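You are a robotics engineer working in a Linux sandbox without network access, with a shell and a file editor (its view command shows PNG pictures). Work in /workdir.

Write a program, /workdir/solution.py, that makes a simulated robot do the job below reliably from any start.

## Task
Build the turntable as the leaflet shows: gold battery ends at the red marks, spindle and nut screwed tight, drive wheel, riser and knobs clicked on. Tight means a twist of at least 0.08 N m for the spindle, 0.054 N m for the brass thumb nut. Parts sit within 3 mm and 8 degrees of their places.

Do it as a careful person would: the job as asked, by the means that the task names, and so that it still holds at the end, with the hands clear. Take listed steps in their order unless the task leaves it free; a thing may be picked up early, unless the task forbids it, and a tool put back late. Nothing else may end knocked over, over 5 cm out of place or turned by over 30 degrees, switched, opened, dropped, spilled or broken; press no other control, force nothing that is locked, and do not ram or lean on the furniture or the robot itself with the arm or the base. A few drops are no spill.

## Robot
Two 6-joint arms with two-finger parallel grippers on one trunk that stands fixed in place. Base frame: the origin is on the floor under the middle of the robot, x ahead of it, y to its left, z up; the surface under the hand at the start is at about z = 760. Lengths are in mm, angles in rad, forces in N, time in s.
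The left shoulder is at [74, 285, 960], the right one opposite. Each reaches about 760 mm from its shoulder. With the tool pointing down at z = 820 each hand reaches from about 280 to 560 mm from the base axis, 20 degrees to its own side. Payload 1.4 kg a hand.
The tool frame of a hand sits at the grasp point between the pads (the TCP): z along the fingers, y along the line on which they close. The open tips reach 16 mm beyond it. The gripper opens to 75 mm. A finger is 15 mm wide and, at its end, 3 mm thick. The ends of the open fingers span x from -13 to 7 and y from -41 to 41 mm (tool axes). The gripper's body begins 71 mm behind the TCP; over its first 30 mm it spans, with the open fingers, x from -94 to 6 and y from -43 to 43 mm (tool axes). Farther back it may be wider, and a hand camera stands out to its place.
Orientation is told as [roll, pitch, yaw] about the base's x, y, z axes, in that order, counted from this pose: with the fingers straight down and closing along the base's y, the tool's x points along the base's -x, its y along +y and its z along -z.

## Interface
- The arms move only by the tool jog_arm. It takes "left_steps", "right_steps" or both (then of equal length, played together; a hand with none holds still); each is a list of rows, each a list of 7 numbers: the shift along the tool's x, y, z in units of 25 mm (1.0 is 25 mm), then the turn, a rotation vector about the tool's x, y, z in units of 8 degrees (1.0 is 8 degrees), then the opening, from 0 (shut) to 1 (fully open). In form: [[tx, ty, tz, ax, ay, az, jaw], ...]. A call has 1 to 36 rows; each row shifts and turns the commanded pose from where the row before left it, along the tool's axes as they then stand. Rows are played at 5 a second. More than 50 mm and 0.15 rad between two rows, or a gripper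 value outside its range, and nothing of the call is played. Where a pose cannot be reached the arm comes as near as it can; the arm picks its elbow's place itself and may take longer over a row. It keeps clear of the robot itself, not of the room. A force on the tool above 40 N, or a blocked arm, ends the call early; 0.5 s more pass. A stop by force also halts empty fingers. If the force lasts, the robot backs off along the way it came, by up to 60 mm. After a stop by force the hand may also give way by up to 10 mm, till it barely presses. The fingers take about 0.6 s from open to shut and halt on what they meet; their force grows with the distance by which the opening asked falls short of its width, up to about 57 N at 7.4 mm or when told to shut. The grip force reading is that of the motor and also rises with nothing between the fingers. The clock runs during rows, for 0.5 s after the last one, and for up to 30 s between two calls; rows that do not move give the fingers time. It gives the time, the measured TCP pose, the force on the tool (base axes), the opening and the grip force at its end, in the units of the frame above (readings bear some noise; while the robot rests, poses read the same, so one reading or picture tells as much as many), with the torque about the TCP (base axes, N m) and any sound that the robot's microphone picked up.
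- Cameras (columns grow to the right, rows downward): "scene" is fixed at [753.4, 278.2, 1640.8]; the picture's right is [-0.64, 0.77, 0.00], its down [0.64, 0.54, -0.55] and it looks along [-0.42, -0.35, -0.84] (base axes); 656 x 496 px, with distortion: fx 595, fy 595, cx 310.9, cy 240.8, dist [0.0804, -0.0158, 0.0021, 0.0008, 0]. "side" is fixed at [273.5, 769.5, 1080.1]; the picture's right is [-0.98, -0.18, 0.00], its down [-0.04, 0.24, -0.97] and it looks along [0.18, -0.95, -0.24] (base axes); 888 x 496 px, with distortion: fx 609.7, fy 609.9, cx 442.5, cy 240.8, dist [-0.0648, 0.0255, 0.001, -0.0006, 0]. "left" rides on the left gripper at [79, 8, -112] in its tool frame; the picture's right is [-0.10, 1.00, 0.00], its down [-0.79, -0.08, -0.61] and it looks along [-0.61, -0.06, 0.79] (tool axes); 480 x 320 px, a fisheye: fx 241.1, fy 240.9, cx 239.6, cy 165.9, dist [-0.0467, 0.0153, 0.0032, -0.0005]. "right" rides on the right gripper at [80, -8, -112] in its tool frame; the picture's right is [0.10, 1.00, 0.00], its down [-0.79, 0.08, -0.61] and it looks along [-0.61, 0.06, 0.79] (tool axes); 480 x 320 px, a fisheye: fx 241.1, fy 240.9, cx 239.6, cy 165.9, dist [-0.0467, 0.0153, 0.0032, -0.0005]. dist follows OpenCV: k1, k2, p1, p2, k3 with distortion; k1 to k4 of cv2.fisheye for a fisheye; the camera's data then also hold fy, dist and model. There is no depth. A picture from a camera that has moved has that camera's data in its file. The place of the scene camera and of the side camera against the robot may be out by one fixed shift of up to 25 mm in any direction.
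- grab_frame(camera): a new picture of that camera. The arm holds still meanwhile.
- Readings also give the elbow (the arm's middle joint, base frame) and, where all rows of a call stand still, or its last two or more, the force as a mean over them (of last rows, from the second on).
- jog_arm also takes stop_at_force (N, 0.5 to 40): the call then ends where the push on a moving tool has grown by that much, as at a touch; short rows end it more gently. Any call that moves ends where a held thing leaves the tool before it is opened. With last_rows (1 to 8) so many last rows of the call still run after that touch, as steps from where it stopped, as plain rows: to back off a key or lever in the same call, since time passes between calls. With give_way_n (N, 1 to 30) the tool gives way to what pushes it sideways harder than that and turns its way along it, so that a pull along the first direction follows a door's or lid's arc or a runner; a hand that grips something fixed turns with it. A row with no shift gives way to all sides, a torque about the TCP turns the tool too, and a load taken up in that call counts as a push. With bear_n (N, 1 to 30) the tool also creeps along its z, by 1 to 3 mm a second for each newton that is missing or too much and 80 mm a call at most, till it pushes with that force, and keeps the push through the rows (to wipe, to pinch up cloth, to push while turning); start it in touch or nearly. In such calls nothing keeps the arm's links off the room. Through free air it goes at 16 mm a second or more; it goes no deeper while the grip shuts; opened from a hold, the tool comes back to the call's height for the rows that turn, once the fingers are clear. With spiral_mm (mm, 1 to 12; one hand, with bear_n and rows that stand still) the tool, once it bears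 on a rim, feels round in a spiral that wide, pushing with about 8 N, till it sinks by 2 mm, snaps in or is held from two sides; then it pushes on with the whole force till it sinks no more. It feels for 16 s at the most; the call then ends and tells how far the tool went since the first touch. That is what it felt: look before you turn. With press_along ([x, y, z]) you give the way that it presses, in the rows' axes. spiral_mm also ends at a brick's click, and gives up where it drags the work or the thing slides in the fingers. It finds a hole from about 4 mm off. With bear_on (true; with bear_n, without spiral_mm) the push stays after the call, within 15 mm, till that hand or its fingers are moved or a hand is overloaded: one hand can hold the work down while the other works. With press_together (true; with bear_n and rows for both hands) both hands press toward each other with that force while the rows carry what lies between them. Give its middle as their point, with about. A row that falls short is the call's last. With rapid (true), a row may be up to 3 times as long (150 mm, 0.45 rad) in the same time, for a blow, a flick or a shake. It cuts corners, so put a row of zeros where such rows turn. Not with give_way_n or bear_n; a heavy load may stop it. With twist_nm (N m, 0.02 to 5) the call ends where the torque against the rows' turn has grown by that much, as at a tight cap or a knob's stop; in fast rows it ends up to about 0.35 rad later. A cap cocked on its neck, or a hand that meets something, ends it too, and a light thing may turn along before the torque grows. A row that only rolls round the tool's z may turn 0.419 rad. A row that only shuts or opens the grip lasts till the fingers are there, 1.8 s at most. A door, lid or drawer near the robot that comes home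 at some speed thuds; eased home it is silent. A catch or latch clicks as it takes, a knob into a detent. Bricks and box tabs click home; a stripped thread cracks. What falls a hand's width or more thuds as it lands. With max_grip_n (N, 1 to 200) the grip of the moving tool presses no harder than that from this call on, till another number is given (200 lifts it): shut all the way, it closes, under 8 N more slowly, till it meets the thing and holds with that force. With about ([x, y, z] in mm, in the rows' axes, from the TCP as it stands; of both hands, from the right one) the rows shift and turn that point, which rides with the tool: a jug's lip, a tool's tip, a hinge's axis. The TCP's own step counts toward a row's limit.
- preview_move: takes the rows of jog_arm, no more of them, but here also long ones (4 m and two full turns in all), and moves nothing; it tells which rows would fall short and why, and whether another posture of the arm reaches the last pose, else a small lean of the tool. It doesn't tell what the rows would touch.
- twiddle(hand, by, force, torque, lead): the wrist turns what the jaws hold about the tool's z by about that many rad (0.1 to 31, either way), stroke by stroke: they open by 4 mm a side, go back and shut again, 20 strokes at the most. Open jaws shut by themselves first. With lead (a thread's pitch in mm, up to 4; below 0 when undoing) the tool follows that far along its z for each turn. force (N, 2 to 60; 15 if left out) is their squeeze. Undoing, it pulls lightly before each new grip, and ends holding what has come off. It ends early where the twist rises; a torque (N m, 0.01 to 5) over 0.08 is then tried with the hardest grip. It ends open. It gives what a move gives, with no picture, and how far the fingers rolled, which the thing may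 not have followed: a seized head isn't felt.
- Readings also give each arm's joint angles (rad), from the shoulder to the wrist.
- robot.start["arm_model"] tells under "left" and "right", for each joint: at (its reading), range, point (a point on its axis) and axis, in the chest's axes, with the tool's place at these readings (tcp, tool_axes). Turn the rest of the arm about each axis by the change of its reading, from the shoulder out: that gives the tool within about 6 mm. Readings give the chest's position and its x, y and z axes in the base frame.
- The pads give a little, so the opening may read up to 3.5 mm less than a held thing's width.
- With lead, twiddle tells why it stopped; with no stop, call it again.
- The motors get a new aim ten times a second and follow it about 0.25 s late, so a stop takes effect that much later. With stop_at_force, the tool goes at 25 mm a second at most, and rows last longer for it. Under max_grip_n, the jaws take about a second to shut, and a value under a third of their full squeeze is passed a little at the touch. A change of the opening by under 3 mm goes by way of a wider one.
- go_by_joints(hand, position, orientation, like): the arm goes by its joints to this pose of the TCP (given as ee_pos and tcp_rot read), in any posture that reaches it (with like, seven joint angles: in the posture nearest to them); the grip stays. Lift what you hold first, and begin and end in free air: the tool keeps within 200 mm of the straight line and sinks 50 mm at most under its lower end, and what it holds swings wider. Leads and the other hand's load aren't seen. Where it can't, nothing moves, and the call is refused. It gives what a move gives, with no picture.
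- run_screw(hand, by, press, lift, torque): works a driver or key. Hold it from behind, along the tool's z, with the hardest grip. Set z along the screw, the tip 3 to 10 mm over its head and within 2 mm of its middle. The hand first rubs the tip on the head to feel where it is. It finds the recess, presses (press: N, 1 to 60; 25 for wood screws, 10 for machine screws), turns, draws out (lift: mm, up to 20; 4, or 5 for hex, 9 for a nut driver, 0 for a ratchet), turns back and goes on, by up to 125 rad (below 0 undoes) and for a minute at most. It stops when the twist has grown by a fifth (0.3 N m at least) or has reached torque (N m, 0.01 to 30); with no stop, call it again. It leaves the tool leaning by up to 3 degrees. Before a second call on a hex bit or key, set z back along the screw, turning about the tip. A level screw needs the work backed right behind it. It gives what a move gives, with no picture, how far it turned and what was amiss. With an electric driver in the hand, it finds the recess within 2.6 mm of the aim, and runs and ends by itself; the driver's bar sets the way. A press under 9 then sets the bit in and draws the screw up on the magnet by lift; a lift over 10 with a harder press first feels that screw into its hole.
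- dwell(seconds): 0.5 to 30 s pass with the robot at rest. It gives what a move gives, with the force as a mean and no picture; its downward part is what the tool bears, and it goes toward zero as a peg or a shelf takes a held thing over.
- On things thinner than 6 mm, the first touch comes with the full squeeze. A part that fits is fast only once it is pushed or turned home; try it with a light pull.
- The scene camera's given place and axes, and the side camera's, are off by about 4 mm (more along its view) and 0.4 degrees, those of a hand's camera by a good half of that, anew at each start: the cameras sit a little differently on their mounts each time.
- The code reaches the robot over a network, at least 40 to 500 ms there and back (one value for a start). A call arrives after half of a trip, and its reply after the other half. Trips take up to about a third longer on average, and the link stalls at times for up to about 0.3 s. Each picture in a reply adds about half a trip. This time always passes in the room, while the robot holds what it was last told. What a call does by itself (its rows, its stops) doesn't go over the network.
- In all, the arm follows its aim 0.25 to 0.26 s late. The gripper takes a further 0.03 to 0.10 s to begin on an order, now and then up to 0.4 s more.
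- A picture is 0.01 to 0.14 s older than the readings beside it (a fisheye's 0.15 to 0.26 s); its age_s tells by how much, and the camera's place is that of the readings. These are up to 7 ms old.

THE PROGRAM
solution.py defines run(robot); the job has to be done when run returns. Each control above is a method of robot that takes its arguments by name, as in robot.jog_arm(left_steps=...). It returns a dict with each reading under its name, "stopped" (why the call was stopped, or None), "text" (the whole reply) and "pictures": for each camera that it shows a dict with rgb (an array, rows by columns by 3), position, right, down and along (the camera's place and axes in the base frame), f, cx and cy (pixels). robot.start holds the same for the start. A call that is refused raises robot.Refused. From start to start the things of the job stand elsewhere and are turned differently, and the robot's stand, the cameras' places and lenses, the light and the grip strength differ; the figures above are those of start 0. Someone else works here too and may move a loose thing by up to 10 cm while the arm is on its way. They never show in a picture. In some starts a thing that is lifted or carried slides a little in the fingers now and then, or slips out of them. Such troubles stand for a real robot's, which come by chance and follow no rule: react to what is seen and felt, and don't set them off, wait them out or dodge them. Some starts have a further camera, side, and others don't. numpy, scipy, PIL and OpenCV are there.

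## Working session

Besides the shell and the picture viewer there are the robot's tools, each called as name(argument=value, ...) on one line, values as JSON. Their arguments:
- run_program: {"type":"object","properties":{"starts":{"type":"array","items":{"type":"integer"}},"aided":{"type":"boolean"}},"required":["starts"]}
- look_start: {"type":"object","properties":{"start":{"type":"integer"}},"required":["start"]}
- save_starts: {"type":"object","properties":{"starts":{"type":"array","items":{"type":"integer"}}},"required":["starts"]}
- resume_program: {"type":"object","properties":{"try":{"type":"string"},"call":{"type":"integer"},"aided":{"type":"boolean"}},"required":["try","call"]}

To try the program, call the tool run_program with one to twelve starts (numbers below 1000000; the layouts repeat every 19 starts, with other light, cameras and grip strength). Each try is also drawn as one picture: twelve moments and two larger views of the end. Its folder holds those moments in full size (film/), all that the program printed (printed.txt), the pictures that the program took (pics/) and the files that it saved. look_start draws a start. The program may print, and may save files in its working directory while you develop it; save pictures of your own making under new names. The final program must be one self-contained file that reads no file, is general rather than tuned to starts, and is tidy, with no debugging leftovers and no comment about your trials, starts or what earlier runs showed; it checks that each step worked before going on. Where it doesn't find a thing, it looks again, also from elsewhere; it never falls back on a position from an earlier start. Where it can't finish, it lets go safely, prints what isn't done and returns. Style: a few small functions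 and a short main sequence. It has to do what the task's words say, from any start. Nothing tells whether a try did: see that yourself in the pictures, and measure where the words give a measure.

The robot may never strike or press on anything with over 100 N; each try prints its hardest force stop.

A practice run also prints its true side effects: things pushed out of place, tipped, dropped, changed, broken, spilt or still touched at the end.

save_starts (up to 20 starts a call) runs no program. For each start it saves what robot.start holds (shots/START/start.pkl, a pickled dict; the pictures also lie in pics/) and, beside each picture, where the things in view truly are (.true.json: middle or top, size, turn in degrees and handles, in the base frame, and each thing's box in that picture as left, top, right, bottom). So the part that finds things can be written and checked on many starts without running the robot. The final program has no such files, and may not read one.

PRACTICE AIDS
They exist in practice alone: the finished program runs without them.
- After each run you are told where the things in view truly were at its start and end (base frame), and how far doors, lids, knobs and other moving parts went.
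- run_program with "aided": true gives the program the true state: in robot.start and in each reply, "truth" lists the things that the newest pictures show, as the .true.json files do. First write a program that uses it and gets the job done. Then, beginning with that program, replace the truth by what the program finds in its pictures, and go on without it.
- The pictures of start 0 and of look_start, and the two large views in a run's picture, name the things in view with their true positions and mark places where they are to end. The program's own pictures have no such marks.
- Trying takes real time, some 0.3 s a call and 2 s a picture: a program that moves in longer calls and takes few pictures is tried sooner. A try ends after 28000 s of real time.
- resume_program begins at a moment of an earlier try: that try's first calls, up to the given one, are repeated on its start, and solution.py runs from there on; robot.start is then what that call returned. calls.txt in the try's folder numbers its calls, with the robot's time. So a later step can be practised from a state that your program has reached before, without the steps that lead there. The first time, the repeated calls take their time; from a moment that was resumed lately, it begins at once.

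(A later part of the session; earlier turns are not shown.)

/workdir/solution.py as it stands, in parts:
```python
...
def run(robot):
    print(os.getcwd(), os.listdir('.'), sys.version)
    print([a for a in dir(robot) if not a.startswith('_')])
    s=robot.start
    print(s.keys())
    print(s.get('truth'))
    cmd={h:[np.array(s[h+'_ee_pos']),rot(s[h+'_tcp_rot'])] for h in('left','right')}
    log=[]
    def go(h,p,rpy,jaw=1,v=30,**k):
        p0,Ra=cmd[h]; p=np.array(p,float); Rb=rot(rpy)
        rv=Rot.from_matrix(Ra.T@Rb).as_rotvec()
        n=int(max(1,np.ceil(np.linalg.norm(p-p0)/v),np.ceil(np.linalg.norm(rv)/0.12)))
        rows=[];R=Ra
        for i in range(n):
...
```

run_program(starts=[0], aided=true)

```text
start 0: the program crashed; ended at 3 s after 2 calls; force stops 0; side effects: none; picture: runs/002_start0/film.png
truly, at the start (base frame, mm): roller middle [532.0, -142.0, 783.0], turned -90.0 degrees; roller middle [532.0, -198.0, 783.0], turned -90.0 degrees; roller middle [532.0, -254.0, 783.0], turned -90.0 degrees; roller middle [532.0, -310.0, 783.0], turned -90.0 degrees; battery middle [378.0, -141.0, 779.0], turned -90.0 degrees; battery middle [378.0, -193.0, 779.0], turned -90.0 degrees; circuit board middle [456.0, -312.0, 784.0], turned -90.0 degrees; motor middle [492.0, -431.0, 772.0], turned -37.0 degrees; ball bearing middle [358.0, 140.0, 780.0], turned -90.0 degrees; turntable platter middle [480.0, 210.0, 782.0], turned -90.0 degrees; spacer washer middle [358.0, 195.0, 779.0], turned -90.0 degrees; drive wheel middle [458.0, -197.0, 774.0], turned -90.0 degrees; spindle middle [411.0, -262.0, 799.0], turned -171.0 degrees; brass thumb nut middle [317.0, 164.0, 766.0], turned -115.0 degrees; display riser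 middle [334.0, 288.0, 786.0], turned 95.0 degrees; control knob middle [378.0, -250.0, 776.0], turned -90.0 degrees
truly, at the end (base frame, mm): roller middle [532.0, -142.0, 783.0], turned -90.0 degrees; roller middle [532.0, -198.0, 783.0], turned -90.0 degrees; roller middle [532.0, -254.0, 783.0], turned -90.0 degrees; roller middle [532.0, -310.0, 783.0], turned -90.0 degrees; battery middle [378.0, -141.0, 779.0], turned -90.0 degrees; battery middle [378.0, -193.0, 779.0], turned -90.0 degrees; circuit board middle [456.0, -312.0, 784.0], turned -90.0 degrees; motor middle [492.0, -431.0, 772.0], turned -37.0 degrees; ball bearing middle [358.0, 140.0, 780.0], turned -90.0 degrees; turntable platter middle [480.0, 210.0, 782.0], turned -90.0 degrees; spacer washer middle [358.0, 195.0, 779.0], turned -90.0 degrees; drive wheel middle [458.0, -197.0, 774.0], turned -90.0 degrees; spindle middle [411.0, -262.0, 799.0], turned -171.0 degrees; brass thumb nut middle [317.0, 164.0, 766.0], turned -115.0 degrees; display riser middle [334.0, 288.0, 786.0], turned 95.0 degrees; control knob middle [378.0, -250.0, 776.0], turned -90.0 degrees
0]}, {'name': 'spindle', 'centre': [411.0, -262.0, 799.0], 'size': [19.0, 22.0, 60.0], 'yaw': -171.0, 'tilt': 0, 'foot_top_z': [769.0, 829.0]}, {'name': 'brass thumb nut', 'centre': [317.0, 164.0, 766.0], 'size': [24.0, 24.0, 12.0], 'yaw': -115.0, 'tilt': 0, 'foot_top_z': [760.0, 772.0]}, {'name': 'display riser', 'centre': [334.0, 288.0, 786.0], 'size': [49.0, 49.0, 35.0], 'yaw': 95.0, 'tilt': 0, 'foot_top_z': [769.0, 804.0]}, {'name': 'control knob', 'centre': [378.0, -250.0, 776.0], 'size': [19.0, 19.0, 15.0], 'yaw': -90.0, 'tilt': 0, 'foot_top_z': [769.0, 784.0]}]
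left cmd [330. 200. 960.] [0, 0, 0] got [330.0, 199.4, 958.2] [0.014, 0.007, 0.002] F [1.3, -1.7, 0.2] [0.06, 0.02, 0.04] t 2.1 None [] real 0.84
t: 2.1
left_ee_pos: [330.0, 199.4, 958.2]
left_tcp_rot: [0.014, 0.007, 0.002]
left_wrist_force: [1.3, -1.7, 0.2]
left_wrist_torque: [0.06, 0.02, 0.04]
left_finger_gap: 74.9
left_finger_force: 0.1
left_joint angles: [0.316, 0.232, 0.0, 1.653, 1.267, 1.583, 0.318]
left_elbow: [137.1, 275.1, 1217.1]
right_ee_pos: [295.3, -261.9, 1031.0]
right_tcp_rot: [0.011, -0.005, 0.002]
right_wrist_force: [-0.2, -0.6, 1.3]
right_wrist_torque: [0.0, 0.03, 0.03]
right_finger_gap: 74.9
right_finger_force: 0.1
right_joint angles: [0.131, 0.047, 0.0, 1.573, 1.515, 1.562, 0.129]
right_elbow: [92.0, -296.1, 1223.9]
left joints allow a turn about the tool's z of: [2.443, -1.745]
chest position: [-0.1, -0.1, 960.1]
chest axes: [[1.0, 0.0, 0.0], [0.0, 1.0, 0.0], [0.0, 0.0, 1.0]]
dict_keys(['stopped', 'text', 't', 'left_ee_pos', 'left_tcp_rot', 'left_wrist_force', 'left_wrist_torque', 'left_finger_gap', 'left_finger_force', 'left_joint angles', 'left_elbow', 'right_ee_pos', 'right_tcp_rot', 'right_wrist_force', 'right_wrist_torque', 'right_finger_gap', 'right_finger_force', 'right_joint angles', 'right_elbow', "left joints allow a turn about the tool's z of", 'chest position', 'chest axes', 'truth', 'pictures'])
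Traceback (most recent call last):
  File "solution.py", line 29, in run
    r=pic('left'); print(r['text']); print(r.keys())
  File "solution.py", line 27, in pic
    r=robot.grab_frame(camera=c); log.append(r); print('pic',c,r['t'],'real %.2f'%(time.time()-t)); return r
                                                               ~^^^^^
KeyError: 't'
```

```bash
cd /workdir && ls -R runs | head -40; head -c 1200 runs/002_start0/printed.txt; cat runs/002_start0/calls.txt | cut -c1-300; sed -i "s/print('pic',c,r\['t'\],/print('pic',c,/; s/print(s.get('truth'))//" solution.py
```

```text
runs:
002_start0

runs/002_start0:
calls.txt
film
film.png
pics
printed.txt
solution.py

runs/002_start0/film:
00_0s.png
01_0s.png
02_0s.png
03_0s.png
04_0s.png
05_0s.png
06_3s.png
07_3s.png
08_3s.png
09_3s.png
10_3s.png
11_3s.png

runs/002_start0/pics:
000_left.json
000_left.png
000_right.json
000_right.png
000_scene.json
000_scene.png
000_side.json
000_side.png
002_left.json
002_left.png
/workdir/runs/002_start0 ['.link', 'solution.py', 'printed.txt', 'pics'] 3.13.15 (main, Aug  5 2026, 12:25:43) [GCC 15.3.0]
['Refused', 'start']
dict_keys(['stopped', 'text', 't', 'left_ee_pos', 'left_tcp_rot', 'left_wrist_force', 'left_wrist_torque', 'left_finger_gap', 'left_finger_force', 'left_joint angles', 'left_elbow', 'right_ee_pos', 'right_tcp_rot', 'right_wrist_force', 'right_wrist_torque', 'right_finger_gap', 'right_finger_force', 'right_joint angles', 'right_elbow', 'chest position', 'chest axes', 'truth', 'pictures', 'arm_model'])
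[{'name': 'roller', 'centre': [532.0, -142.0, 783.0], 'size': [22.0, 22.0, 26.0], 'yaw': -90.0, 'tilt': 90, 'foot_top_z': [769.0, 796.0]}, {'name': 'roller', 'centre': [532.0, -198.0, 783.0], 'size': [22.0, 22.0, 26.0], 'yaw': -90.0, 'tilt': 90, 'foot_top_z': [769.0, 796.0]}, {'name': 'roller', 'centre': [532.0, -254.0, 783.0], 'size': [22.0, 22.0, 26.0], 'yaw': -90.0, 'tilt': 90, 'foot_top_z': [769.0, 796.0]}, {'name': 'roller', 'centre': [532.0, -310.0, 783.0], 'size': [22.0, 22.0, 26.0], 'yaw': -90.0, 'tilt': 90, 'foot_top_z': [769.0, 796.0]}, {'name': 'battery', 'centre': [378.0, -141.0, 779.0], 'size': [14.0, 14.0, 50.0], 'yaw': -90.0, 't1 2.1 s jog_arm
2 2.5 s grab_frame
```

run_program(starts=[0], aided=true)

```text
start 0: the program ran to its end; ended at 79 s after 77 calls; force stops 0; side effects: none; picture: runs/003_start0/film.png
truly, at the start (base frame, mm): roller middle [532.0, -142.0, 783.0], turned -90.0 degrees; roller middle [532.0, -198.0, 783.0], turned -90.0 degrees; roller middle [532.0, -254.0, 783.0], turned -90.0 degrees; roller middle [532.0, -310.0, 783.0], turned -90.0 degrees; battery middle [378.0, -141.0, 779.0], turned -90.0 degrees; battery middle [378.0, -193.0, 779.0], turned -90.0 degrees; circuit board middle [456.0, -312.0, 784.0], turned -90.0 degrees; motor middle [492.0, -431.0, 772.0], turned -37.0 degrees; ball bearing middle [358.0, 140.0, 780.0], turned -90.0 degrees; turntable platter middle [480.0, 210.0, 782.0], turned -90.0 degrees; spacer washer middle [358.0, 195.0, 779.0], turned -90.0 degrees; drive wheel middle [458.0, -197.0, 774.0], turned -90.0 degrees; spindle middle [411.0, -262.0, 799.0], turned -171.0 degrees; brass thumb nut middle [317.0, 164.0, 766.0], turned -115.0 degrees; display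 riser middle [334.0, 288.0, 786.0], turned 95.0 degrees; control knob middle [378.0, -250.0, 776.0], turned -90.0 degrees
truly, at the end (base frame, mm): roller middle [532.0, -142.0, 783.0], turned -90.0 degrees; roller middle [532.0, -198.0, 783.0], turned -90.0 degrees; roller middle [532.0, -254.0, 783.0], turned -90.0 degrees; roller middle [532.0, -310.0, 783.0], turned -90.0 degrees; battery middle [378.0, -141.0, 779.0], turned -90.0 degrees; battery middle [378.0, -193.0, 779.0], turned -90.0 degrees; circuit board middle [456.0, -312.0, 784.0], turned -90.0 degrees; motor middle [492.0, -431.0, 772.0], turned -37.0 degrees; ball bearing middle [358.0, 140.0, 780.0], turned -90.0 degrees; turntable platter middle [480.0, 210.0, 782.0], turned -90.0 degrees; spacer washer middle [358.0, 195.0, 779.0], turned -90.0 degrees; drive wheel middle [458.0, -197.0, 774.0], turned -90.0 degrees; spindle middle [411.0, -262.0, 799.0], turned -171.0 degrees; brass thumb nut middle [317.0, 164.0, 766.0], turned -115.0 degrees; display riser middle [334.0, 288.0, 786.0], turned 95.0 degrees; control knob middle [378.0, -250.0, 776.0], turned -90.0 degrees
 [769.0, 795.0]}, {'name': 'spacer washer', 'centre': [358.0, 195.0, 779.0], 'size': [20.0, 20.0, 4.0], 'yaw': -90.0, 'tilt': 0, 'foot_top_z': [777.0, 781.0]}, {'name': 'drive wheel', 'centre': [458.0, -197.0, 774.0], 'size': [30.0, 30.0, 10.0], 'yaw': -90.0, 'tilt': 0, 'foot_top_z': [769.0, 779.0]}, {'name': 'spindle', 'centre': [411.0, -262.0, 799.0], 'size': [19.0, 22.0, 60.0], 'yaw': -171.0, 'tilt': 0, 'foot_top_z': [769.0, 829.0]}, {'name': 'brass thumb nut', 'centre': [317.0, 164.0, 766.0], 'size': [24.0, 24.0, 12.0], 'yaw': -115.0, 'tilt': 0, 'foot_top_z': [760.0, 772.0]}, {'name': 'display riser', 'centre': [334.0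, 288.0, 786.0], 'size': [49.0, 49.0, 35.0], 'yaw': 95.0, 'tilt': 0, 'foot_top_z': [769.0, 804.0]}, {'name': 'control knob', 'centre': [378.0, -250.0, 776.0], 'size': [19.0, 19.0, 15.0], 'yaw': -90.0, 'tilt': 0, 'foot_top_z': [769.0, 784.0]}], 'pictures': {}}
left cmd [460.   0. 880.] [0, 0, 0] got [442.7, 30.4, 893.0] [-0.007, -0.017, 0.0] F [-4.6, 3.1, -0.3] [-0.03, 0.0, 0.0] t 57.7 None [] real 0.90
pic left real 0.88
pic scene real 0.63
pic side real 0.81
left cmd [460.   0. 840.] [0, 0, 0] got [440.2, 31.1, 841.7] [0.012, 0.012, -0.001] F [3.6, -1.1, -0.1] [0.05, 0.01, 0.01] t 60.4 None [] real 0.51
pic left real 0.61
left cmd [460.   0. 840.] [0, 0, 0] got [440.5, 30.8, 844.0] [0.007, 0.007, 0.0] F [1.1, -0.2, 0.3] [0.02, 0.0, -0.01] t 62.3 None [] real 0.54
pic left real 0.59
left cmd [460.   0. 840.] [0, 0, 0] got [441.0, 30.5, 843.6] [0.005, 0.004, 0.0] F [2.0, -1.3, 0.1] [0.02, 0.0, 0.01] t 64.1 None [] real 0.52
pic left real 0.75
pic side real 0.81
left cmd [460.   0. 840.] [0, 0, -0.8] got [442.1, 29.2, 853.0] [0.004, -0.008, -0.789] F [3.9, -1.6, -0.2] [0.01, 0.06, 0.02] t 67.2 None [] real 0.87
pic left real 0.71
left cmd [460.   0. 840.] [0, 0, -1.57] got [439.8, 31.2, 843.4] [-0.011, 0.007, -1.562] F [3.1, -2.0, 0.1] [0.01, 0.0, -0.03] t 70.0 None [] real 0.87
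pic left real 0.78
pic side real 0.81
left cmd [460.   0. 940.] [0, 0, 0] got [439.8, 26.6, 889.5] [0.01, -0.025, -1.021] F [-1.5, 1.5, -0.7] [-0.05, 0.01, -0.01] t 73.0 None [] real 0.88
pic left real 0.59
left cmd [520.  60. 940.] [0, -0.5, 0] got [520.4, 11.1, 877.5] [-0.002, -0.484, -1.007] F [5.4, -3.0, -0.8] [0.03, -0.01, 0.04] t 75.3 None [] real 0.80
pic left real 1.63
pic side real 0.90
left cmd [520. -60. 940.] [0, -0.5, 0] got [420.0, -52.5, 880.2] [-0.005, -0.491, -1.016] F [2.4, -1.2, 0.2] [-0.04, 0.03, -0.04] t 78.0 None [] real 0.65
pic left real 0.57
```

```bash
cd /workdir && grep -E "^(left cmd|pic|dict_keys)" runs/003_start0/printed.txt | cut -c1-200 | sed 's/left cmd//; s/None \[\] real.*//; s/\[0, 0, 0\] got//' | head -54; grep -A3 "^pic left" runs/003_start0/printed.txt | head -5 | cut -c1-600;  grep "stopped':" runs/003_start0/printed.txt | cut -c1-600
```

```text
dict_keys(['stopped', 'text', 't', 'left_ee_pos', 'left_tcp_rot', 'left_wrist_force', 'left_wrist_torque', 'left_finger_gap', 'left_finger_force', 'left_joint angles', 'left_elbow', 'right_ee_pos', 'r
 [330. 200. 960.]  [329.4, 199.5, 956.6] [0.014, 0.005, 0.0] F [0.1, -1.4, -0.6] [0.05, 0.0, 0.04] t 2.1 
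dict_keys(['stopped', 'text', 't', 'left_ee_pos', 'left_tcp_rot', 'left_wrist_force', 'left_wrist_torque', 'left_finger_gap', 'left_finger_force', 'left_joint angles', 'left_elbow', 'right_ee_pos', 'r
pic left real 0.74
dict_keys(['stopped', 'text', 'taken', 'truth', 'pictures'])
 [330. 200. 960.]  [329.4, 199.6, 956.7] [0.014, 0.005, 0.0] F [1.3, -1.4, 0.7] [0.08, 0.01, -0.01] t 3.6 
 [330. 200. 960.]  [329.4, 199.6, 956.7] [0.014, 0.005, 0.0] F [1.7, -1.7, 0.5] [0.04, 0.01, 0.01] t 4.6 
 [330. 200. 960.]  [329.4, 199.7, 956.7] [0.014, 0.005, 0.0] F [0.5, 0.3, -0.2] [0.02, 0.0, 0.0] t 5.6 
 [331. 200. 960.]  [329.4, 199.8, 956.7] [0.014, 0.007, 0.0] F [1.6, 0.3, -0.3] [0.02, -0.02, 0.0] t 6.7 
 [332. 200. 960.]  [329.7, 200.4, 956.9] [0.014, 0.007, 0.0] F [-0.6, 0.3, -0.5] [0.02, -0.01, -0.02] t 7.7 
 [333. 200. 960.]  [329.8, 200.8, 956.8] [0.014, 0.007, 0.0] F [-2.1, -0.6, -1.2] [0.0, 0.0, -0.01] t 8.7 
 [334. 200. 960.]  [330.5, 201.4, 956.8] [0.014, 0.005, 0.0] F [-0.5, -0.1, -0.5] [0.03, 0.01, -0.01] t 9.9 
 [335. 200. 960.]  [332.2, 200.6, 958.8] [0.012, -0.002, 0.0] F [-1.7, 0.8, -1.3] [0.06, -0.04, 0.01] t 10.8 
 [336. 200. 960.]  [334.0, 200.5, 960.1] [0.011, -0.007, 0.002] F [-1.2, -0.2, -0.9] [0.0, -0.04, -0.01] t 11.9 
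 [337. 200. 960.]  [335.6, 200.2, 959.8] [0.009, -0.008, 0.002] F [-2.1, 0.0, -0.2] [0.02, -0.03, -0.04] t 12.8 
 [338. 200. 960.]  [336.7, 199.8, 960.0] [0.009, -0.008, 0.002] F [-1.4, -0.5, -1.3] [0.03, 0.0, 0.02] t 13.9 
 [337. 200. 960.]  [336.8, 200.0, 960.1] [0.009, -0.008, 0.002] F [-0.4, 0.0, -0.5] [0.02, -0.03, 0.0] t 14.9 
 [336. 200. 960.]  [336.9, 200.1, 960.2] [0.009, -0.008, 0.002] F [-0.2, -1.0, -0.5] [0.04, -0.02, -0.04] t 15.9 
 [335. 200. 960.]  [336.8, 200.0, 960.2] [0.009, -0.008, 0.002] F [0.1, -0.4, 0.3] [0.01, -0.02, 0.03] t 16.9 
 [334. 200. 960.]  [336.7, 200.0, 960.1] [0.009, -0.008, 0.002] F [1.4, -1.1, -0.1] [-0.01, -0.02, 0.01] t 17.9 
 [333. 200. 960.]  [336.5, 200.0, 960.0] [0.009, -0.008, 0.002] F [1.1, -1.0, -0.5] [0.0, -0.01, 0.02] t 19.0 
 [332. 200. 960.]  [334.4, 200.6, 958.1] [0.012, -0.002, 0.002] F [1.4, -0.9, -0.1] [0.0, 0.01, 0.0] t 19.9 
 [331. 200. 960.]  [333.9, 200.9, 958.1] [0.012, 0.0, 0.002] F [1.5, -1.1, 0.1] [0.0, -0.05, -0.02] t 21.0 
 [330. 200. 960.]  [333.2, 200.5, 958.1] [0.012, 0.002, 0.0] F [1.3, 0.3, 0.2] [0.01, 0.0, -0.02] t 22.0 
 [330. 201. 960.]  [332.9, 201.6, 957.8] [0.012, 0.002, 0.002] F [2.7, -0.7, 0.1] [0.01, 0.0, 0.05] t 23.0 
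 [330. 202. 960.]  [332.2, 201.8, 957.8] [0.012, 0.003, 0.002] F [2.2, 0.1, 0.4] [0.03, -0.02, 0.02] t 24.0 
 [330. 203. 960.]  [331.9, 202.6, 957.4] [0.014, 0.005, 0.002] F [2.1, -1.7, 0.0] [0.02, -0.01, -0.02] t 25.0 
 [330. 204. 960.]  [331.9, 204.4, 957.2] [0.014, 0.005, 0.002] F [1.6, -1.3, -0.7] [0.05, 0.0, 0.0] t 26.1 
 [330. 205. 960.]  [331.8, 204.9, 958.1] [0.012, 0.004, 0.001] F [2.4, -0.6, 0.4] [0.03, -0.03, 0.06] t 27.1 
 [330. 206. 960.]  [331.8, 204.9, 958.1] [0.012, 0.004, 0.001] F [0.9, -0.1, -0.5] [0.01, -0.02, 0.03] t 28.1 
 [330. 207. 960.]  [332.0, 207.2, 958.0] [0.014, 0.003, 0.002] F [3.1, -0.9, -0.2] [0.0, 0.01, 0.03] t 29.2 
 [330. 208. 960.]  [331.9, 207.1, 957.9] [0.014, 0.005, 0.002] F [1.5, -0.1, 0.5] [0.02, 0.01, 0.05] t 30.2 
 [330. 207. 960.]  [331.5, 207.1, 957.6] [0.014, 0.005, 0.002] F [1.8, 0.2, -0.4] [-0.02, -0.01, 0.02] t 31.3 
 [330. 206. 960.]  [331.2, 206.9, 957.5] [0.014, 0.005, 0.002] F [0.9, -1.4, -0.6] [0.04, 0.02, 0.02] t 32.3 
 [330. 205. 960.]  [331.0, 206.6, 957.5] [0.014, 0.005, 0.0] F [0.2, -0.3, 0.1] [0.07, -0.02, -0.03] t 33.3 
 [330. 204. 960.]  [331.0, 206.0, 957.6] [0.014, 0.006, -0.002] F [1.2, -0.5, 0.5] [0.02, 0.01, 0.02] t 34.4 
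 [330. 203. 960.]  [330.8, 205.8, 957.6] [0.014, 0.006, -0.002] F [1.0, -1.1, -0.1] [0.03, 0.0, -0.02] t 35.4 
 [330. 202. 960.]  [330.8, 205.5, 957.6] [0.012, 0.006, -0.002] F [0.5, 1.0, 0.0] [0.05, -0.04, 0.03] t 36.4 
 [330. 201. 960.]  [330.6, 205.0, 957.6] [0.012, 0.006, 0.0] F [1.6, -0.2, -0.3] [0.04, 0.0, -0.03] t 37.4 
 [330. 200. 960.]  [330.2, 204.0, 957.8] [0.012, 0.007, -0.002] F [-0.8, -0.2, -1.7] [0.01, 0.0, -0.01] t 38.4 
 [330. 200. 958.]  [330.9, 203.6, 957.4] [0.012, 0.003, 0.0] F [1.0, 0.3, 1.7] [0.05, 0.01, -0.02] t 39.5 
 [330. 200. 956.]  [330.7, 203.3, 955.9] [0.012, 0.003, 0.0] F [0.7, -0.7, 0.5] [0.03, -0.03, 0.0] t 40.5 
 [330. 200. 954.]  [330.7, 203.1, 954.9] [0.012, 0.001, 0.0] F [1.3, 0.0, 0.8] [0.02, 0.0, -0.03] t 41.5 
 [330. 200. 952.]  [330.7, 203.1, 953.0] [0.01, 0.001, -0.002] F [0.8, -0.3, 0.4] [-0.01, 0.04, -0.01] t 42.5 
 [330. 200. 950.]  [330.6, 203.2, 951.9] [0.01, 0.001, -0.002] F [0.7, -0.6, 0.0] [0.02, 0.01, -0.04] t 43.6 
 [330. 200. 948.]  [331.0, 202.9, 949.5] [0.01, -0.002, -0.002] F [1.1, -0.4, 0.8] [0.07, 0.03, -0.05] t 44.6 
 [330. 200. 946.]  [330.2, 202.9, 947.0] [0.01, 0.0, -0.002] F [1.5, 0.8, 0.8] [0.03, 0.04, -0.03] t 45.6 
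 [330. 200. 944.]  [330.5, 202.6, 946.2] [0.01, 0.0, -0.002] F [0.9, 0.1, 1.4] [0.01, 0.01, -0.02] t 46.7 
 [330. 200. 946.]  [330.5, 202.7, 946.2] [0.01, 0.0, -0.002] F [0.5, -0.4, 0.4] [0.02, -0.01, 0.0] t 47.7 
 [330. 200. 948.]  [330.3, 202.8, 946.3] [0.01, 0.0, -0.002] F [0.1, 0.4, -0.9] [0.04, -0.02, 0.0] t 48.7 
 [330. 200. 950.]  [330.3, 202.8, 947.7] [0.01, 0.0, 0.0] F [0.2, -0.4, 0.3] [0.0, 0.0, 0.0] t 49.8 
 [330. 200. 952.]  [329.6, 203.2, 948.0] [0.012, 0.005, -0.002] F [-1.1, 1.4, -0.7] [0.02, -0.06, -0.02] t 50.9 
 [330. 200. 954.]  [329.6, 203.0, 949.9] [0.012, 0.005, -0.002] F [-0.2, 1.0, -1.0] [0.0, -0.06, -0.02] t 51.9 
 [330. 200. 956.]  [329.9, 202.9, 951.8] [0.012, 0.003, -0.002] F [-1.1, 0.2, -1.4] [0.04, -0.02, 0.02] t 52.9 
pic left real 0.74
taken
dict_keys(['stopped', 'text', 'taken', 'truth', 'pictures'])
left cmd [330. 200. 960.] [0, 0, 0] got [329.4, 199.6, 956.7] [0.014, 0.005, 0.0] F [1.3, -1.4, 0.7] [0.08, 0.01, -0.01] t 3.6 None [] real 0.44
--
{'stopped': None, 'text': 'left hand would fall short: row 1 (row 1: joint 4 at its end (1 is at the shoulder); short by 622.0 mm and 0.0 rad; no clear posture reaches the last pose from here)', 'left hand would fall short': 'row 1 (row 1: joint 4 at its end (1 is at the shoulder); short by 622.0 mm and 0.0 rad; no clear posture reaches the last pose from here)', 'truth': [{'name': 'roller', 'centre': [532.0, -142.0, 783.0], 'size': [22.0, 22.0, 26.0], 'yaw': -90.0, 'tilt': 90, 'foot_top_z': [769.0, 796.0]}, {'name': 'roller', 'centre': [532.0, -198.0, 783.0], 'size': [22.0, 22.0, 26.0], 'yaw'
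```

```bash
cd /workdir && ls runs/003_start0/pics/*.png && cat > tile.py <<'EOF'
#!/usr/bin/env python3
"""tile.py out cols scale img[:x0,y0,x1,y1] ..."""
import sys
from PIL import Image, ImageDraw
out,cols,sc=sys.argv[1],int(sys.argv[2]),float(sys.argv[3])
ims=[]
for a in sys.argv[4:]:
    f,*c=a.split(':'); im=Image.open(f).convert('RGB')
    if c: im=im.crop(tuple(int(v) for v in c[0].split(',')))
    im=im.resize((int(im.width*sc),int(im.height*sc)),Image.BICUBIC)
    ImageDraw.Draw(im).text((2,2),f.split('/')[-1],fill=(255,255,0)); ims.append(im)
w=max(i.width for i in ims);h=max(i.height for i in ims)
W=Image.new('RGB',(w*cols,h*((len(ims)+cols-1)//cols)))
for j,im in enumerate(ims): W.paste(im,(w*(j%cols),h*(j//cols)))
W.save(out)
EOF
chmod +x tile.py; ./tile.py v/a.png 3 1.3 $(ls runs/003_start0/pics/0[5-7]*_left.png)
```

```text
runs/003_start0/pics/000_left.png
runs/003_start0/pics/000_right.png
runs/003_start0/pics/000_scene.png
runs/003_start0/pics/000_side.png
runs/003_start0/pics/002_left.png
runs/003_start0/pics/067_left.png
runs/003_start0/pics/068_scene.png
runs/003_start0/pics/069_side.png
runs/003_start0/pics/071_left.png
runs/003_start0/pics/073_left.png
runs/003_start0/pics/076_left.png
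runs/003_start0/pics/077_side.png
runs/003_start0/pics/079_left.png
runs/003_start0/pics/082_left.png
runs/003_start0/pics/083_side.png
runs/003_start0/pics/085_left.png
runs/003_start0/pics/088_left.png
runs/003_start0/pics/089_side.png
runs/003_start0/pics/091_left.png
```

View /workdir/v/a.png

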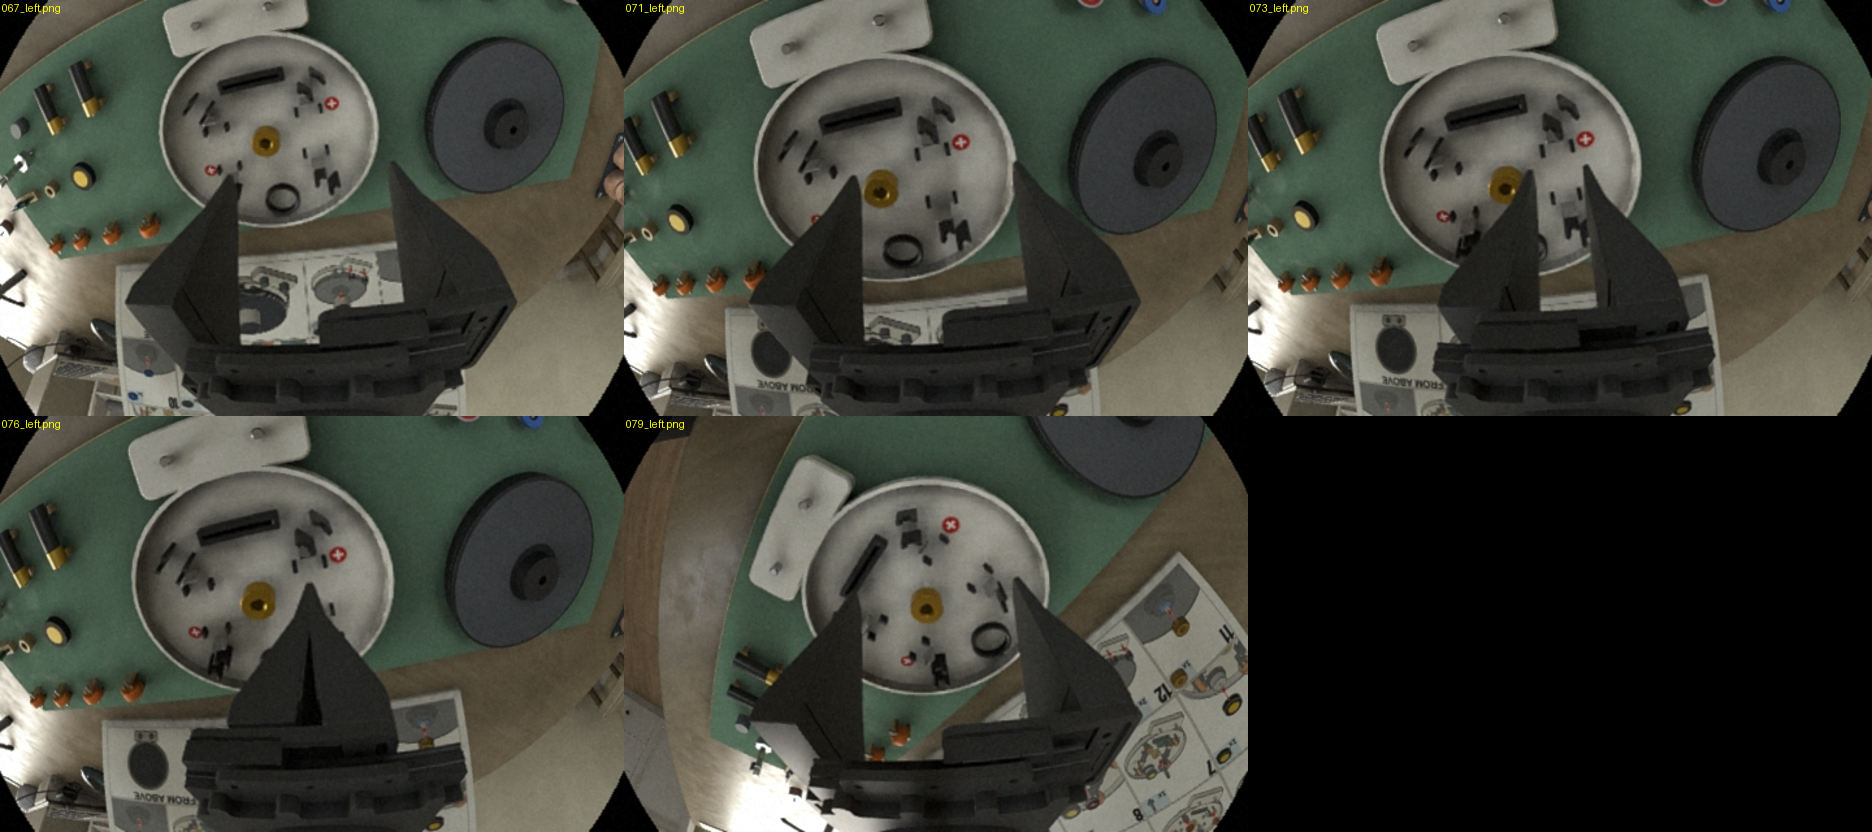

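```bash
cd /workdir && tail -28 runs/003_start0/calls.txt | tr '\n' ';'; ./tile.py v/a.png 2 1.1 runs/003_start0/pics/{069,077,083,089}_side.png
```

```text
50 51.9 s jog_arm;51 52.9 s jog_arm;52 53.9 s jog_arm;53 54.9 s jog_arm;54 55.2 s preview_move;55 57.7 s jog_arm;56 58.0 s grab_frame;57 58.4 s grab_frame;58 58.9 s grab_frame;59 60.4 s jog_arm;60 60.8 s grab_frame;61 62.3 s jog_arm;62 62.6 s grab_frame;63 64.1 s jog_arm;64 64.3 s grab_frame;65 64.8 s grab_frame;66 67.2 s jog_arm;67 67.6 s grab_frame;68 70.0 s jog_arm;69 70.3 s grab_frame;70 70.8 s grab_frame;71 73.0 s jog_arm;72 73.3 s grab_frame;73 75.3 s jog_arm;74 75.6 s grab_frame;75 76.2 s grab_frame;76 78.0 s jog_arm;77 78.3 s grab_frame;
```

View /workdir/v/a.png

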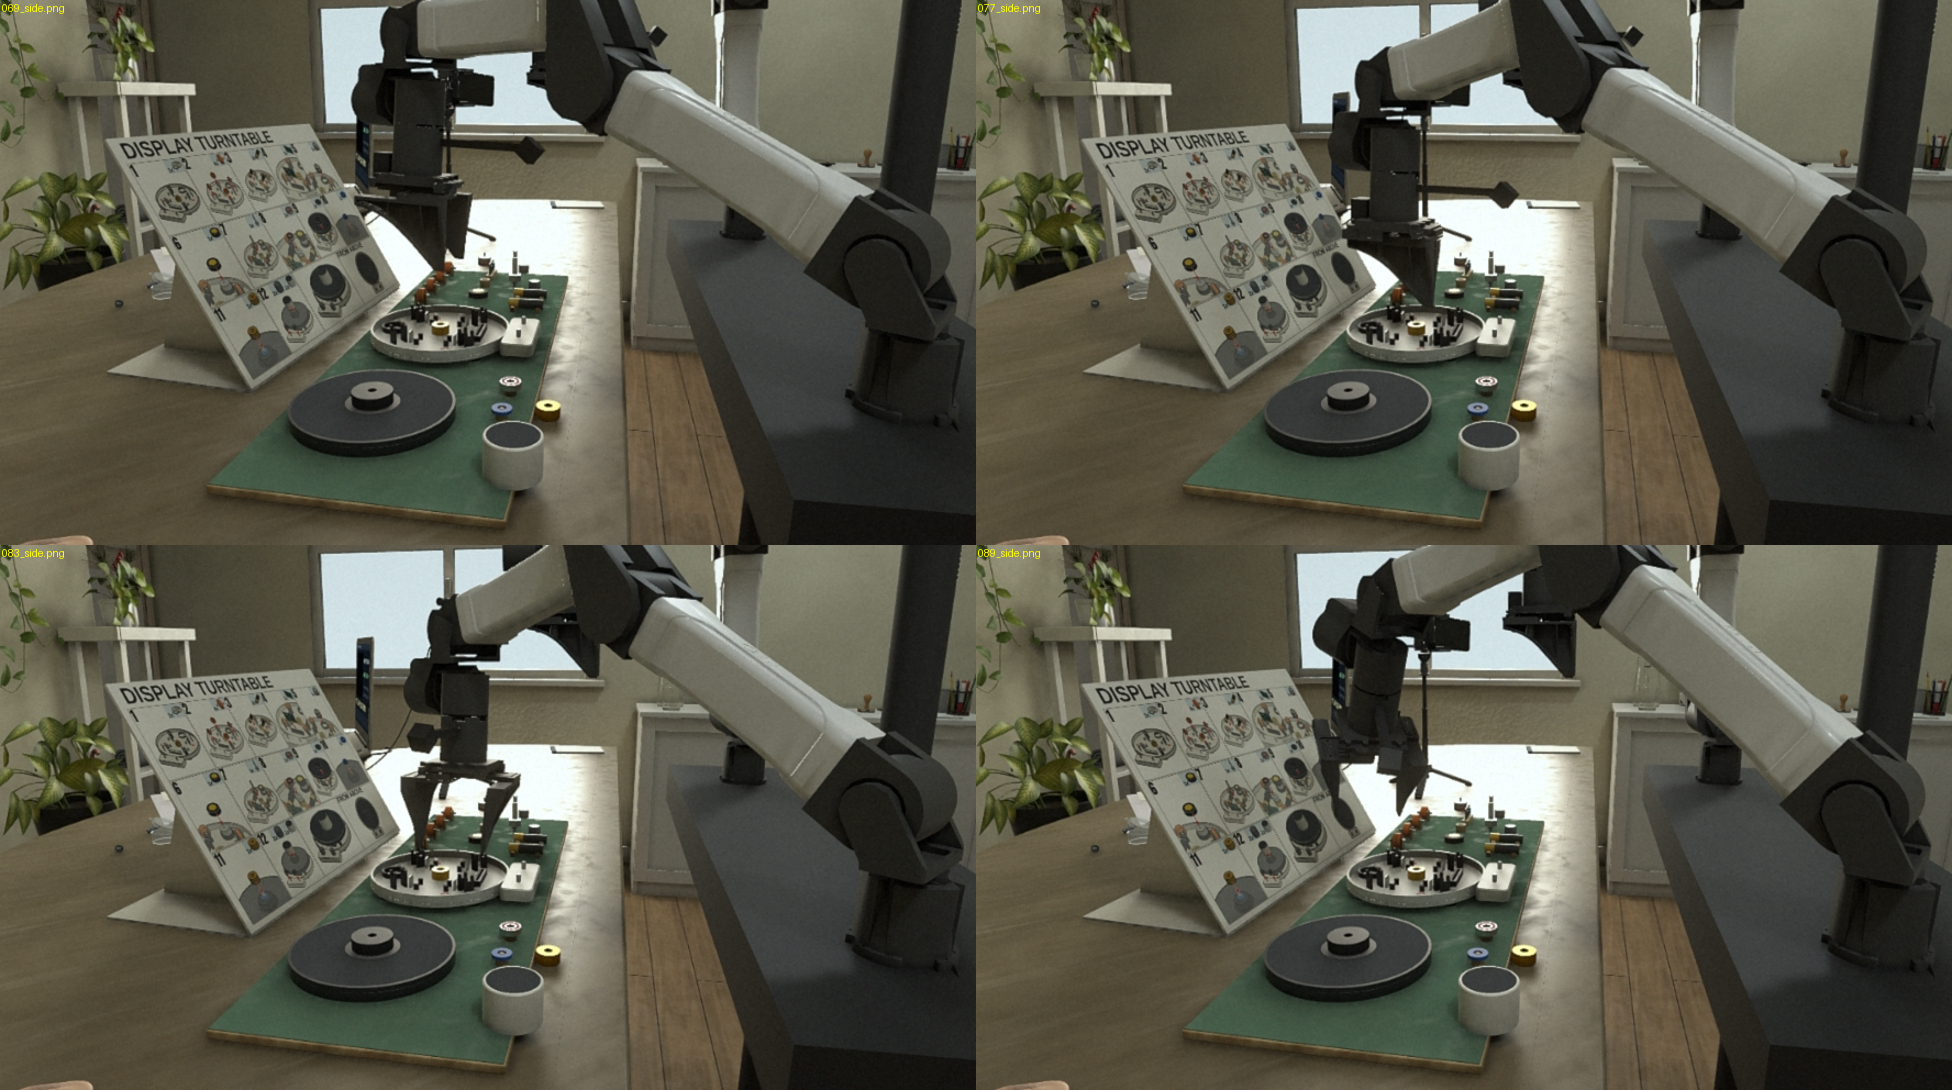

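```bash
cd /workdir && mkdir -p dev && cat > dev/logwrap.py <<'EOF'
import pickle, time, numpy as np
STD={'stopped','text','t','truth','pictures','chest position','chest axes','taken'}|{h+k for h in('left','right') for k in('_ee_pos','_tcp_rot','_wrist_force','_wrist_torque','_finger_gap','_finger_force','_joint angles','_elbow'," joints allow a turn about the tool's z of")}
class Log:
    def __init__(s,robot,verbose=True):
        s._r=robot; s.start=robot.start; s.Refused=robot.Refused; s.n=0; s.verbose=verbose
        s.f=open('log.pkl','wb'); pickle.dump(('start',{},robot.start),s.f); s.f.flush()
    def __getattr__(s,name):
        fn=getattr(s._r,name)
        def call(**k):
            s.n+=1
            r=fn(**k)
            pickle.dump((name,k,r),s.f); s.f.flush()
            ex={a:b for a,b in r.items() if a not in STD}
            if s.verbose and (ex or r['stopped']): print('   #%d %s'%(s.n,name),r['stopped'],ex)
            return r
        return call
def load(path):
    out=[]
    with open(path+'/log.pkl','rb') as f:
        while True:
            try: out.append(pickle.load(f))
            except EOFError: return out
EOF
cat > dev/simple.py <<'EOF'
import numpy as np
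from scipy.spatial.transform import Rotation as Rot
R0=np.diag([-1.,1,-1])
def rot(rpy): return Rot.from_euler('xyz',rpy).as_matrix()@R0
class Simple:
    def __init__(s,robot):
        s.robot=robot; st=robot.start
        s.cmd={h:[np.array(st[h+'_ee_pos']),rot(st[h+'_tcp_rot'])] for h in('left','right')}
    def go(s,h,p,rpy,jaw=1,v=30,w=0.12,hold=0,quiet=False,**k):
        p0,Ra=s.cmd[h]; p=np.array(p,float); Rb=rot(rpy) if np.ndim(rpy)==1 else rpy
        rv=Rot.from_matrix(Ra.T@Rb).as_rotvec()
        n=int(max(1,np.ceil(np.linalg.norm(p-p0)/v),np.ceil(np.linalg.norm(rv)/w)))
        rows=[];R=Ra
        for i in range(n):
            rows.append([*(R.T@(p-p0)/n/25),*(np.degrees(rv)/n/8),jaw]); R=R@Rot.from_rotvec(rv/n).as_matrix()
        rows+=[[0]*6+[jaw]]*hold
        for i in range(0,len(rows),36):
            r=s.robot.jog_arm(**{h+'_steps':[[float(x) for x in w] for w in rows[i:i+36]]},**k)
        s.cmd[h]=[p,Rb]
        if not quiet: print(h[0],'cmd',p.round(1),np.round(Rot.from_matrix(Rb@R0).as_euler('xyz'),2),'n',n,'got',r[h+'_ee_pos'],r[h+'_tcp_rot'],'F',r[h+'_wrist_force'],'t',r['t'])
        return r
    def pic(s,c): return s.robot.grab_frame(camera=c)['pictures'][c]
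EOF
cat > solution.py <<'EOF'
import sys; sys.path.insert(0,'/workdir/dev')
from logwrap import Log
from simple import *
def run(robot):
    robot=Log(robot); S=Simple(robot); go=S.go; pic=S.pic
    go('left',[330,200,960],[0,0,0])
    go('left',[460,0,880],[0,0,0])
    go('left',[460,0,840],[0,0,-1.57])
    go('left',[460,0,940],[0,0,0])
    go('left',[330,300,960],[0,0,0])
EOF
```

```text
(no output)
```

run_program(starts=[0])

```text
start 0: the program ran to its end; ended at 12 s after 5 calls; force stops 0; side effects: none; picture: runs/004_start0/film.png
truly, at the start (base frame, mm): roller middle [532.0, -142.0, 783.0], turned -90.0 degrees; roller middle [532.0, -198.0, 783.0], turned -90.0 degrees; roller middle [532.0, -254.0, 783.0], turned -90.0 degrees; roller middle [532.0, -310.0, 783.0], turned -90.0 degrees; battery middle [378.0, -141.0, 779.0], turned -90.0 degrees; battery middle [378.0, -193.0, 779.0], turned -90.0 degrees; circuit board middle [456.0, -312.0, 784.0], turned -90.0 degrees; motor middle [492.0, -431.0, 772.0], turned -37.0 degrees; ball bearing middle [358.0, 140.0, 780.0], turned -90.0 degrees; turntable platter middle [480.0, 210.0, 782.0], turned -90.0 degrees; spacer washer middle [358.0, 195.0, 779.0], turned -90.0 degrees; drive wheel middle [458.0, -197.0, 774.0], turned -90.0 degrees; spindle middle [411.0, -262.0, 799.0], turned -171.0 degrees; brass thumb nut middle [317.0, 164.0, 766.0], turned -115.0 degrees; display riser middle [334.0, 288.0, 786.0], turned 95.0 degrees; control knob middle [378.0, -250.0, 776.0], turned -90.0 degrees
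truly, at the end (base frame, mm): roller middle [532.0, -142.0, 783.0], turned -90.0 degrees; roller middle [532.0, -198.0, 783.0], turned -90.0 degrees; roller middle [532.0, -254.0, 783.0], turned -90.0 degrees; roller middle [532.0, -310.0, 783.0], turned -90.0 degrees; battery middle [378.0, -141.0, 779.0], turned -90.0 degrees; battery middle [378.0, -193.0, 779.0], turned -90.0 degrees; circuit board middle [456.0, -312.0, 784.0], turned -90.0 degrees; motor middle [492.0, -431.0, 772.0], turned -37.0 degrees; ball bearing middle [358.0, 140.0, 780.0], turned -90.0 degrees; turntable platter middle [480.0, 210.0, 782.0], turned -90.0 degrees; spacer washer middle [358.0, 195.0, 779.0], turned -90.0 degrees; drive wheel middle [458.0, -197.0, 774.0], turned -90.0 degrees; spindle middle [411.0, -262.0, 799.0], turned -171.0 degrees; brass thumb nut middle [317.0, 164.0, 766.0], turned -115.0 degrees; display riser middle [334.0, 288.0, 786.0], turned 95.0 degrees; control knob middle [378.0, -250.0, 776.0], turned -90.0 degrees
l cmd [330. 200. 960.] [0. 0. 0.] n 7 got [329.4, 199.5, 956.6] [0.014, 0.005, 0.0] F [0.1, -1.4, -0.6] t 2.1
   #2 jog_arm None {'left hand out of reach, approached as far as the arm can': 'row 8 (row 8: joint 4 at its end (1 is at the shoulder); short by 9.0 mm and 0.0 rad)'}
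l cmd [460.   0. 880.] [0. 0. 0.] n 9 got [443.2, 32.5, 893.7] [-0.003, -0.018, -0.002] F [-2.9, 1.5, 0.1] t 4.6
l cmd [460.   0. 840.] [ 0.    0.   -1.57] n 14 got [439.8, 32.5, 842.9] [-0.012, 0.015, -1.557] F [3.6, -2.1, 0.5] t 8.2
   #4 jog_arm None {'left hand out of reach, approached as far as the arm can': 'row 6 (row 6: joint 4 at its end (1 is at the shoulder); short by 5.0 mm and 0.052 rad)'}
l cmd [460.   0. 940.] [0. 0. 0.] n 14 got [439.5, 28.9, 891.6] [0.01, -0.021, -0.965] F [-3.9, 2.7, -0.9] t 10.4
   #5 jog_arm None {'left hand out of reach, approached as far as the arm can': 'row 4 (row 4: joint 4 at its end (1 is at the shoulder); short by 20.0 mm and 0.0 rad)'}
l cmd [330. 300. 960.] [0. 0. 0.] n 11 got [489.9, 116.0, 889.5] [0.01, -0.005, -0.948] F [0.3, -0.7, -1.1] t 11.9
```

```bash
cd /workdir && cat > dev/kin0.py <<'EOF'
import pickle, numpy as np
from scipy.spatial.transform import Rotation as Rot
np.set_printoptions(precision=3,suppress=True,linewidth=160)
for st in (0,6,12):
  d=pickle.load(open(f'shots/{st}/start.pkl','rb'))
  for h in('left','right'):
    m=d['arm_model'][h]
    P=np.array(m['point']+[m['tcp']]);A=np.array(m['axis']+m['tool_axes'])
    q=np.array([0,0,0,np.pi/2,np.pi/2,np.pi/2,0])
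    for i in range(7):
        R=Rot.from_rotvec(A[i]*(q[i]-m['at'][i])).as_matrix()
        P[i+1:]=(P[i+1:]-P[i])@R.T+P[i]; A[i+1:]=A[i+1:]@R.T
    print(st,h); print(P[[0,1,3,4,5,6,7]].T); 
    if st==0: print(A[[0,1,3,4,5,6,7,8,9]].T)
EOF
python3 dev/kin0.py
```

```text
0 left
[[ 60.     80.021  80.002 325.007 364.492 324.959 280.953]
 [300.    299.944 299.943 299.924 299.961 300.022 300.024]
 [-40.9     0.    263.973 323.974 250.022 214.666  83.659]]
[[ 0. -0. -0. -0.  1.  0. -1. -0. -0.]
 [ 0.  1.  1.  1.  0.  0.  0.  1. -0.]
 [-1.  0. -0. -0. -0.  1.  0. -0. -1.]]
0 right
[[  60.      79.97    80.011  324.954  364.53   325.014  280.957]
 [-300.    -300.007 -299.953 -299.973 -299.999 -299.995 -300.027]
 [ -40.9      0.     264.002  324.012  250.063  214.708   83.722]]
[[ 0.  0.  0.  0. -1.  0. -1.  0.  0.]
 [ 0.  1.  1.  1.  0.  0.  0.  1.  0.]
 [ 1.  0.  0.  0. -0. -1. -0.  0. -1.]]
6 left
[[ 60.     79.981  80.02  325.033 364.573 324.992 281.004]
 [300.    300.01  300.003 299.938 299.99  299.981 299.95 ]
 [-40.9     0.    264.004 323.979 250.026 214.677  83.637]]
6 right
[[  60.      79.961   80.011  325.006  364.473  325.019  280.985]
 [-300.    -299.985 -299.95  -299.926 -299.977 -299.974 -299.986]
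 [ -40.9     -0.     263.992  323.975  249.998  214.669   83.731]]
12 left
[[ 60.     79.975  79.938 324.99  364.472 324.96  281.011]
 [300.    299.952 299.992 299.974 300.062 299.986 299.999]
 [-40.9    -0.    263.977 324.028 249.987 214.649  83.71 ]]
12 right
[[  60.      79.942   80.037  324.975  364.429  324.922  280.957]
 [-300.    -299.969 -299.964 -299.983 -299.98  -299.969 -300.036]
 [ -40.9      0.     263.989  324.027  250.045  214.719   83.761]]
```

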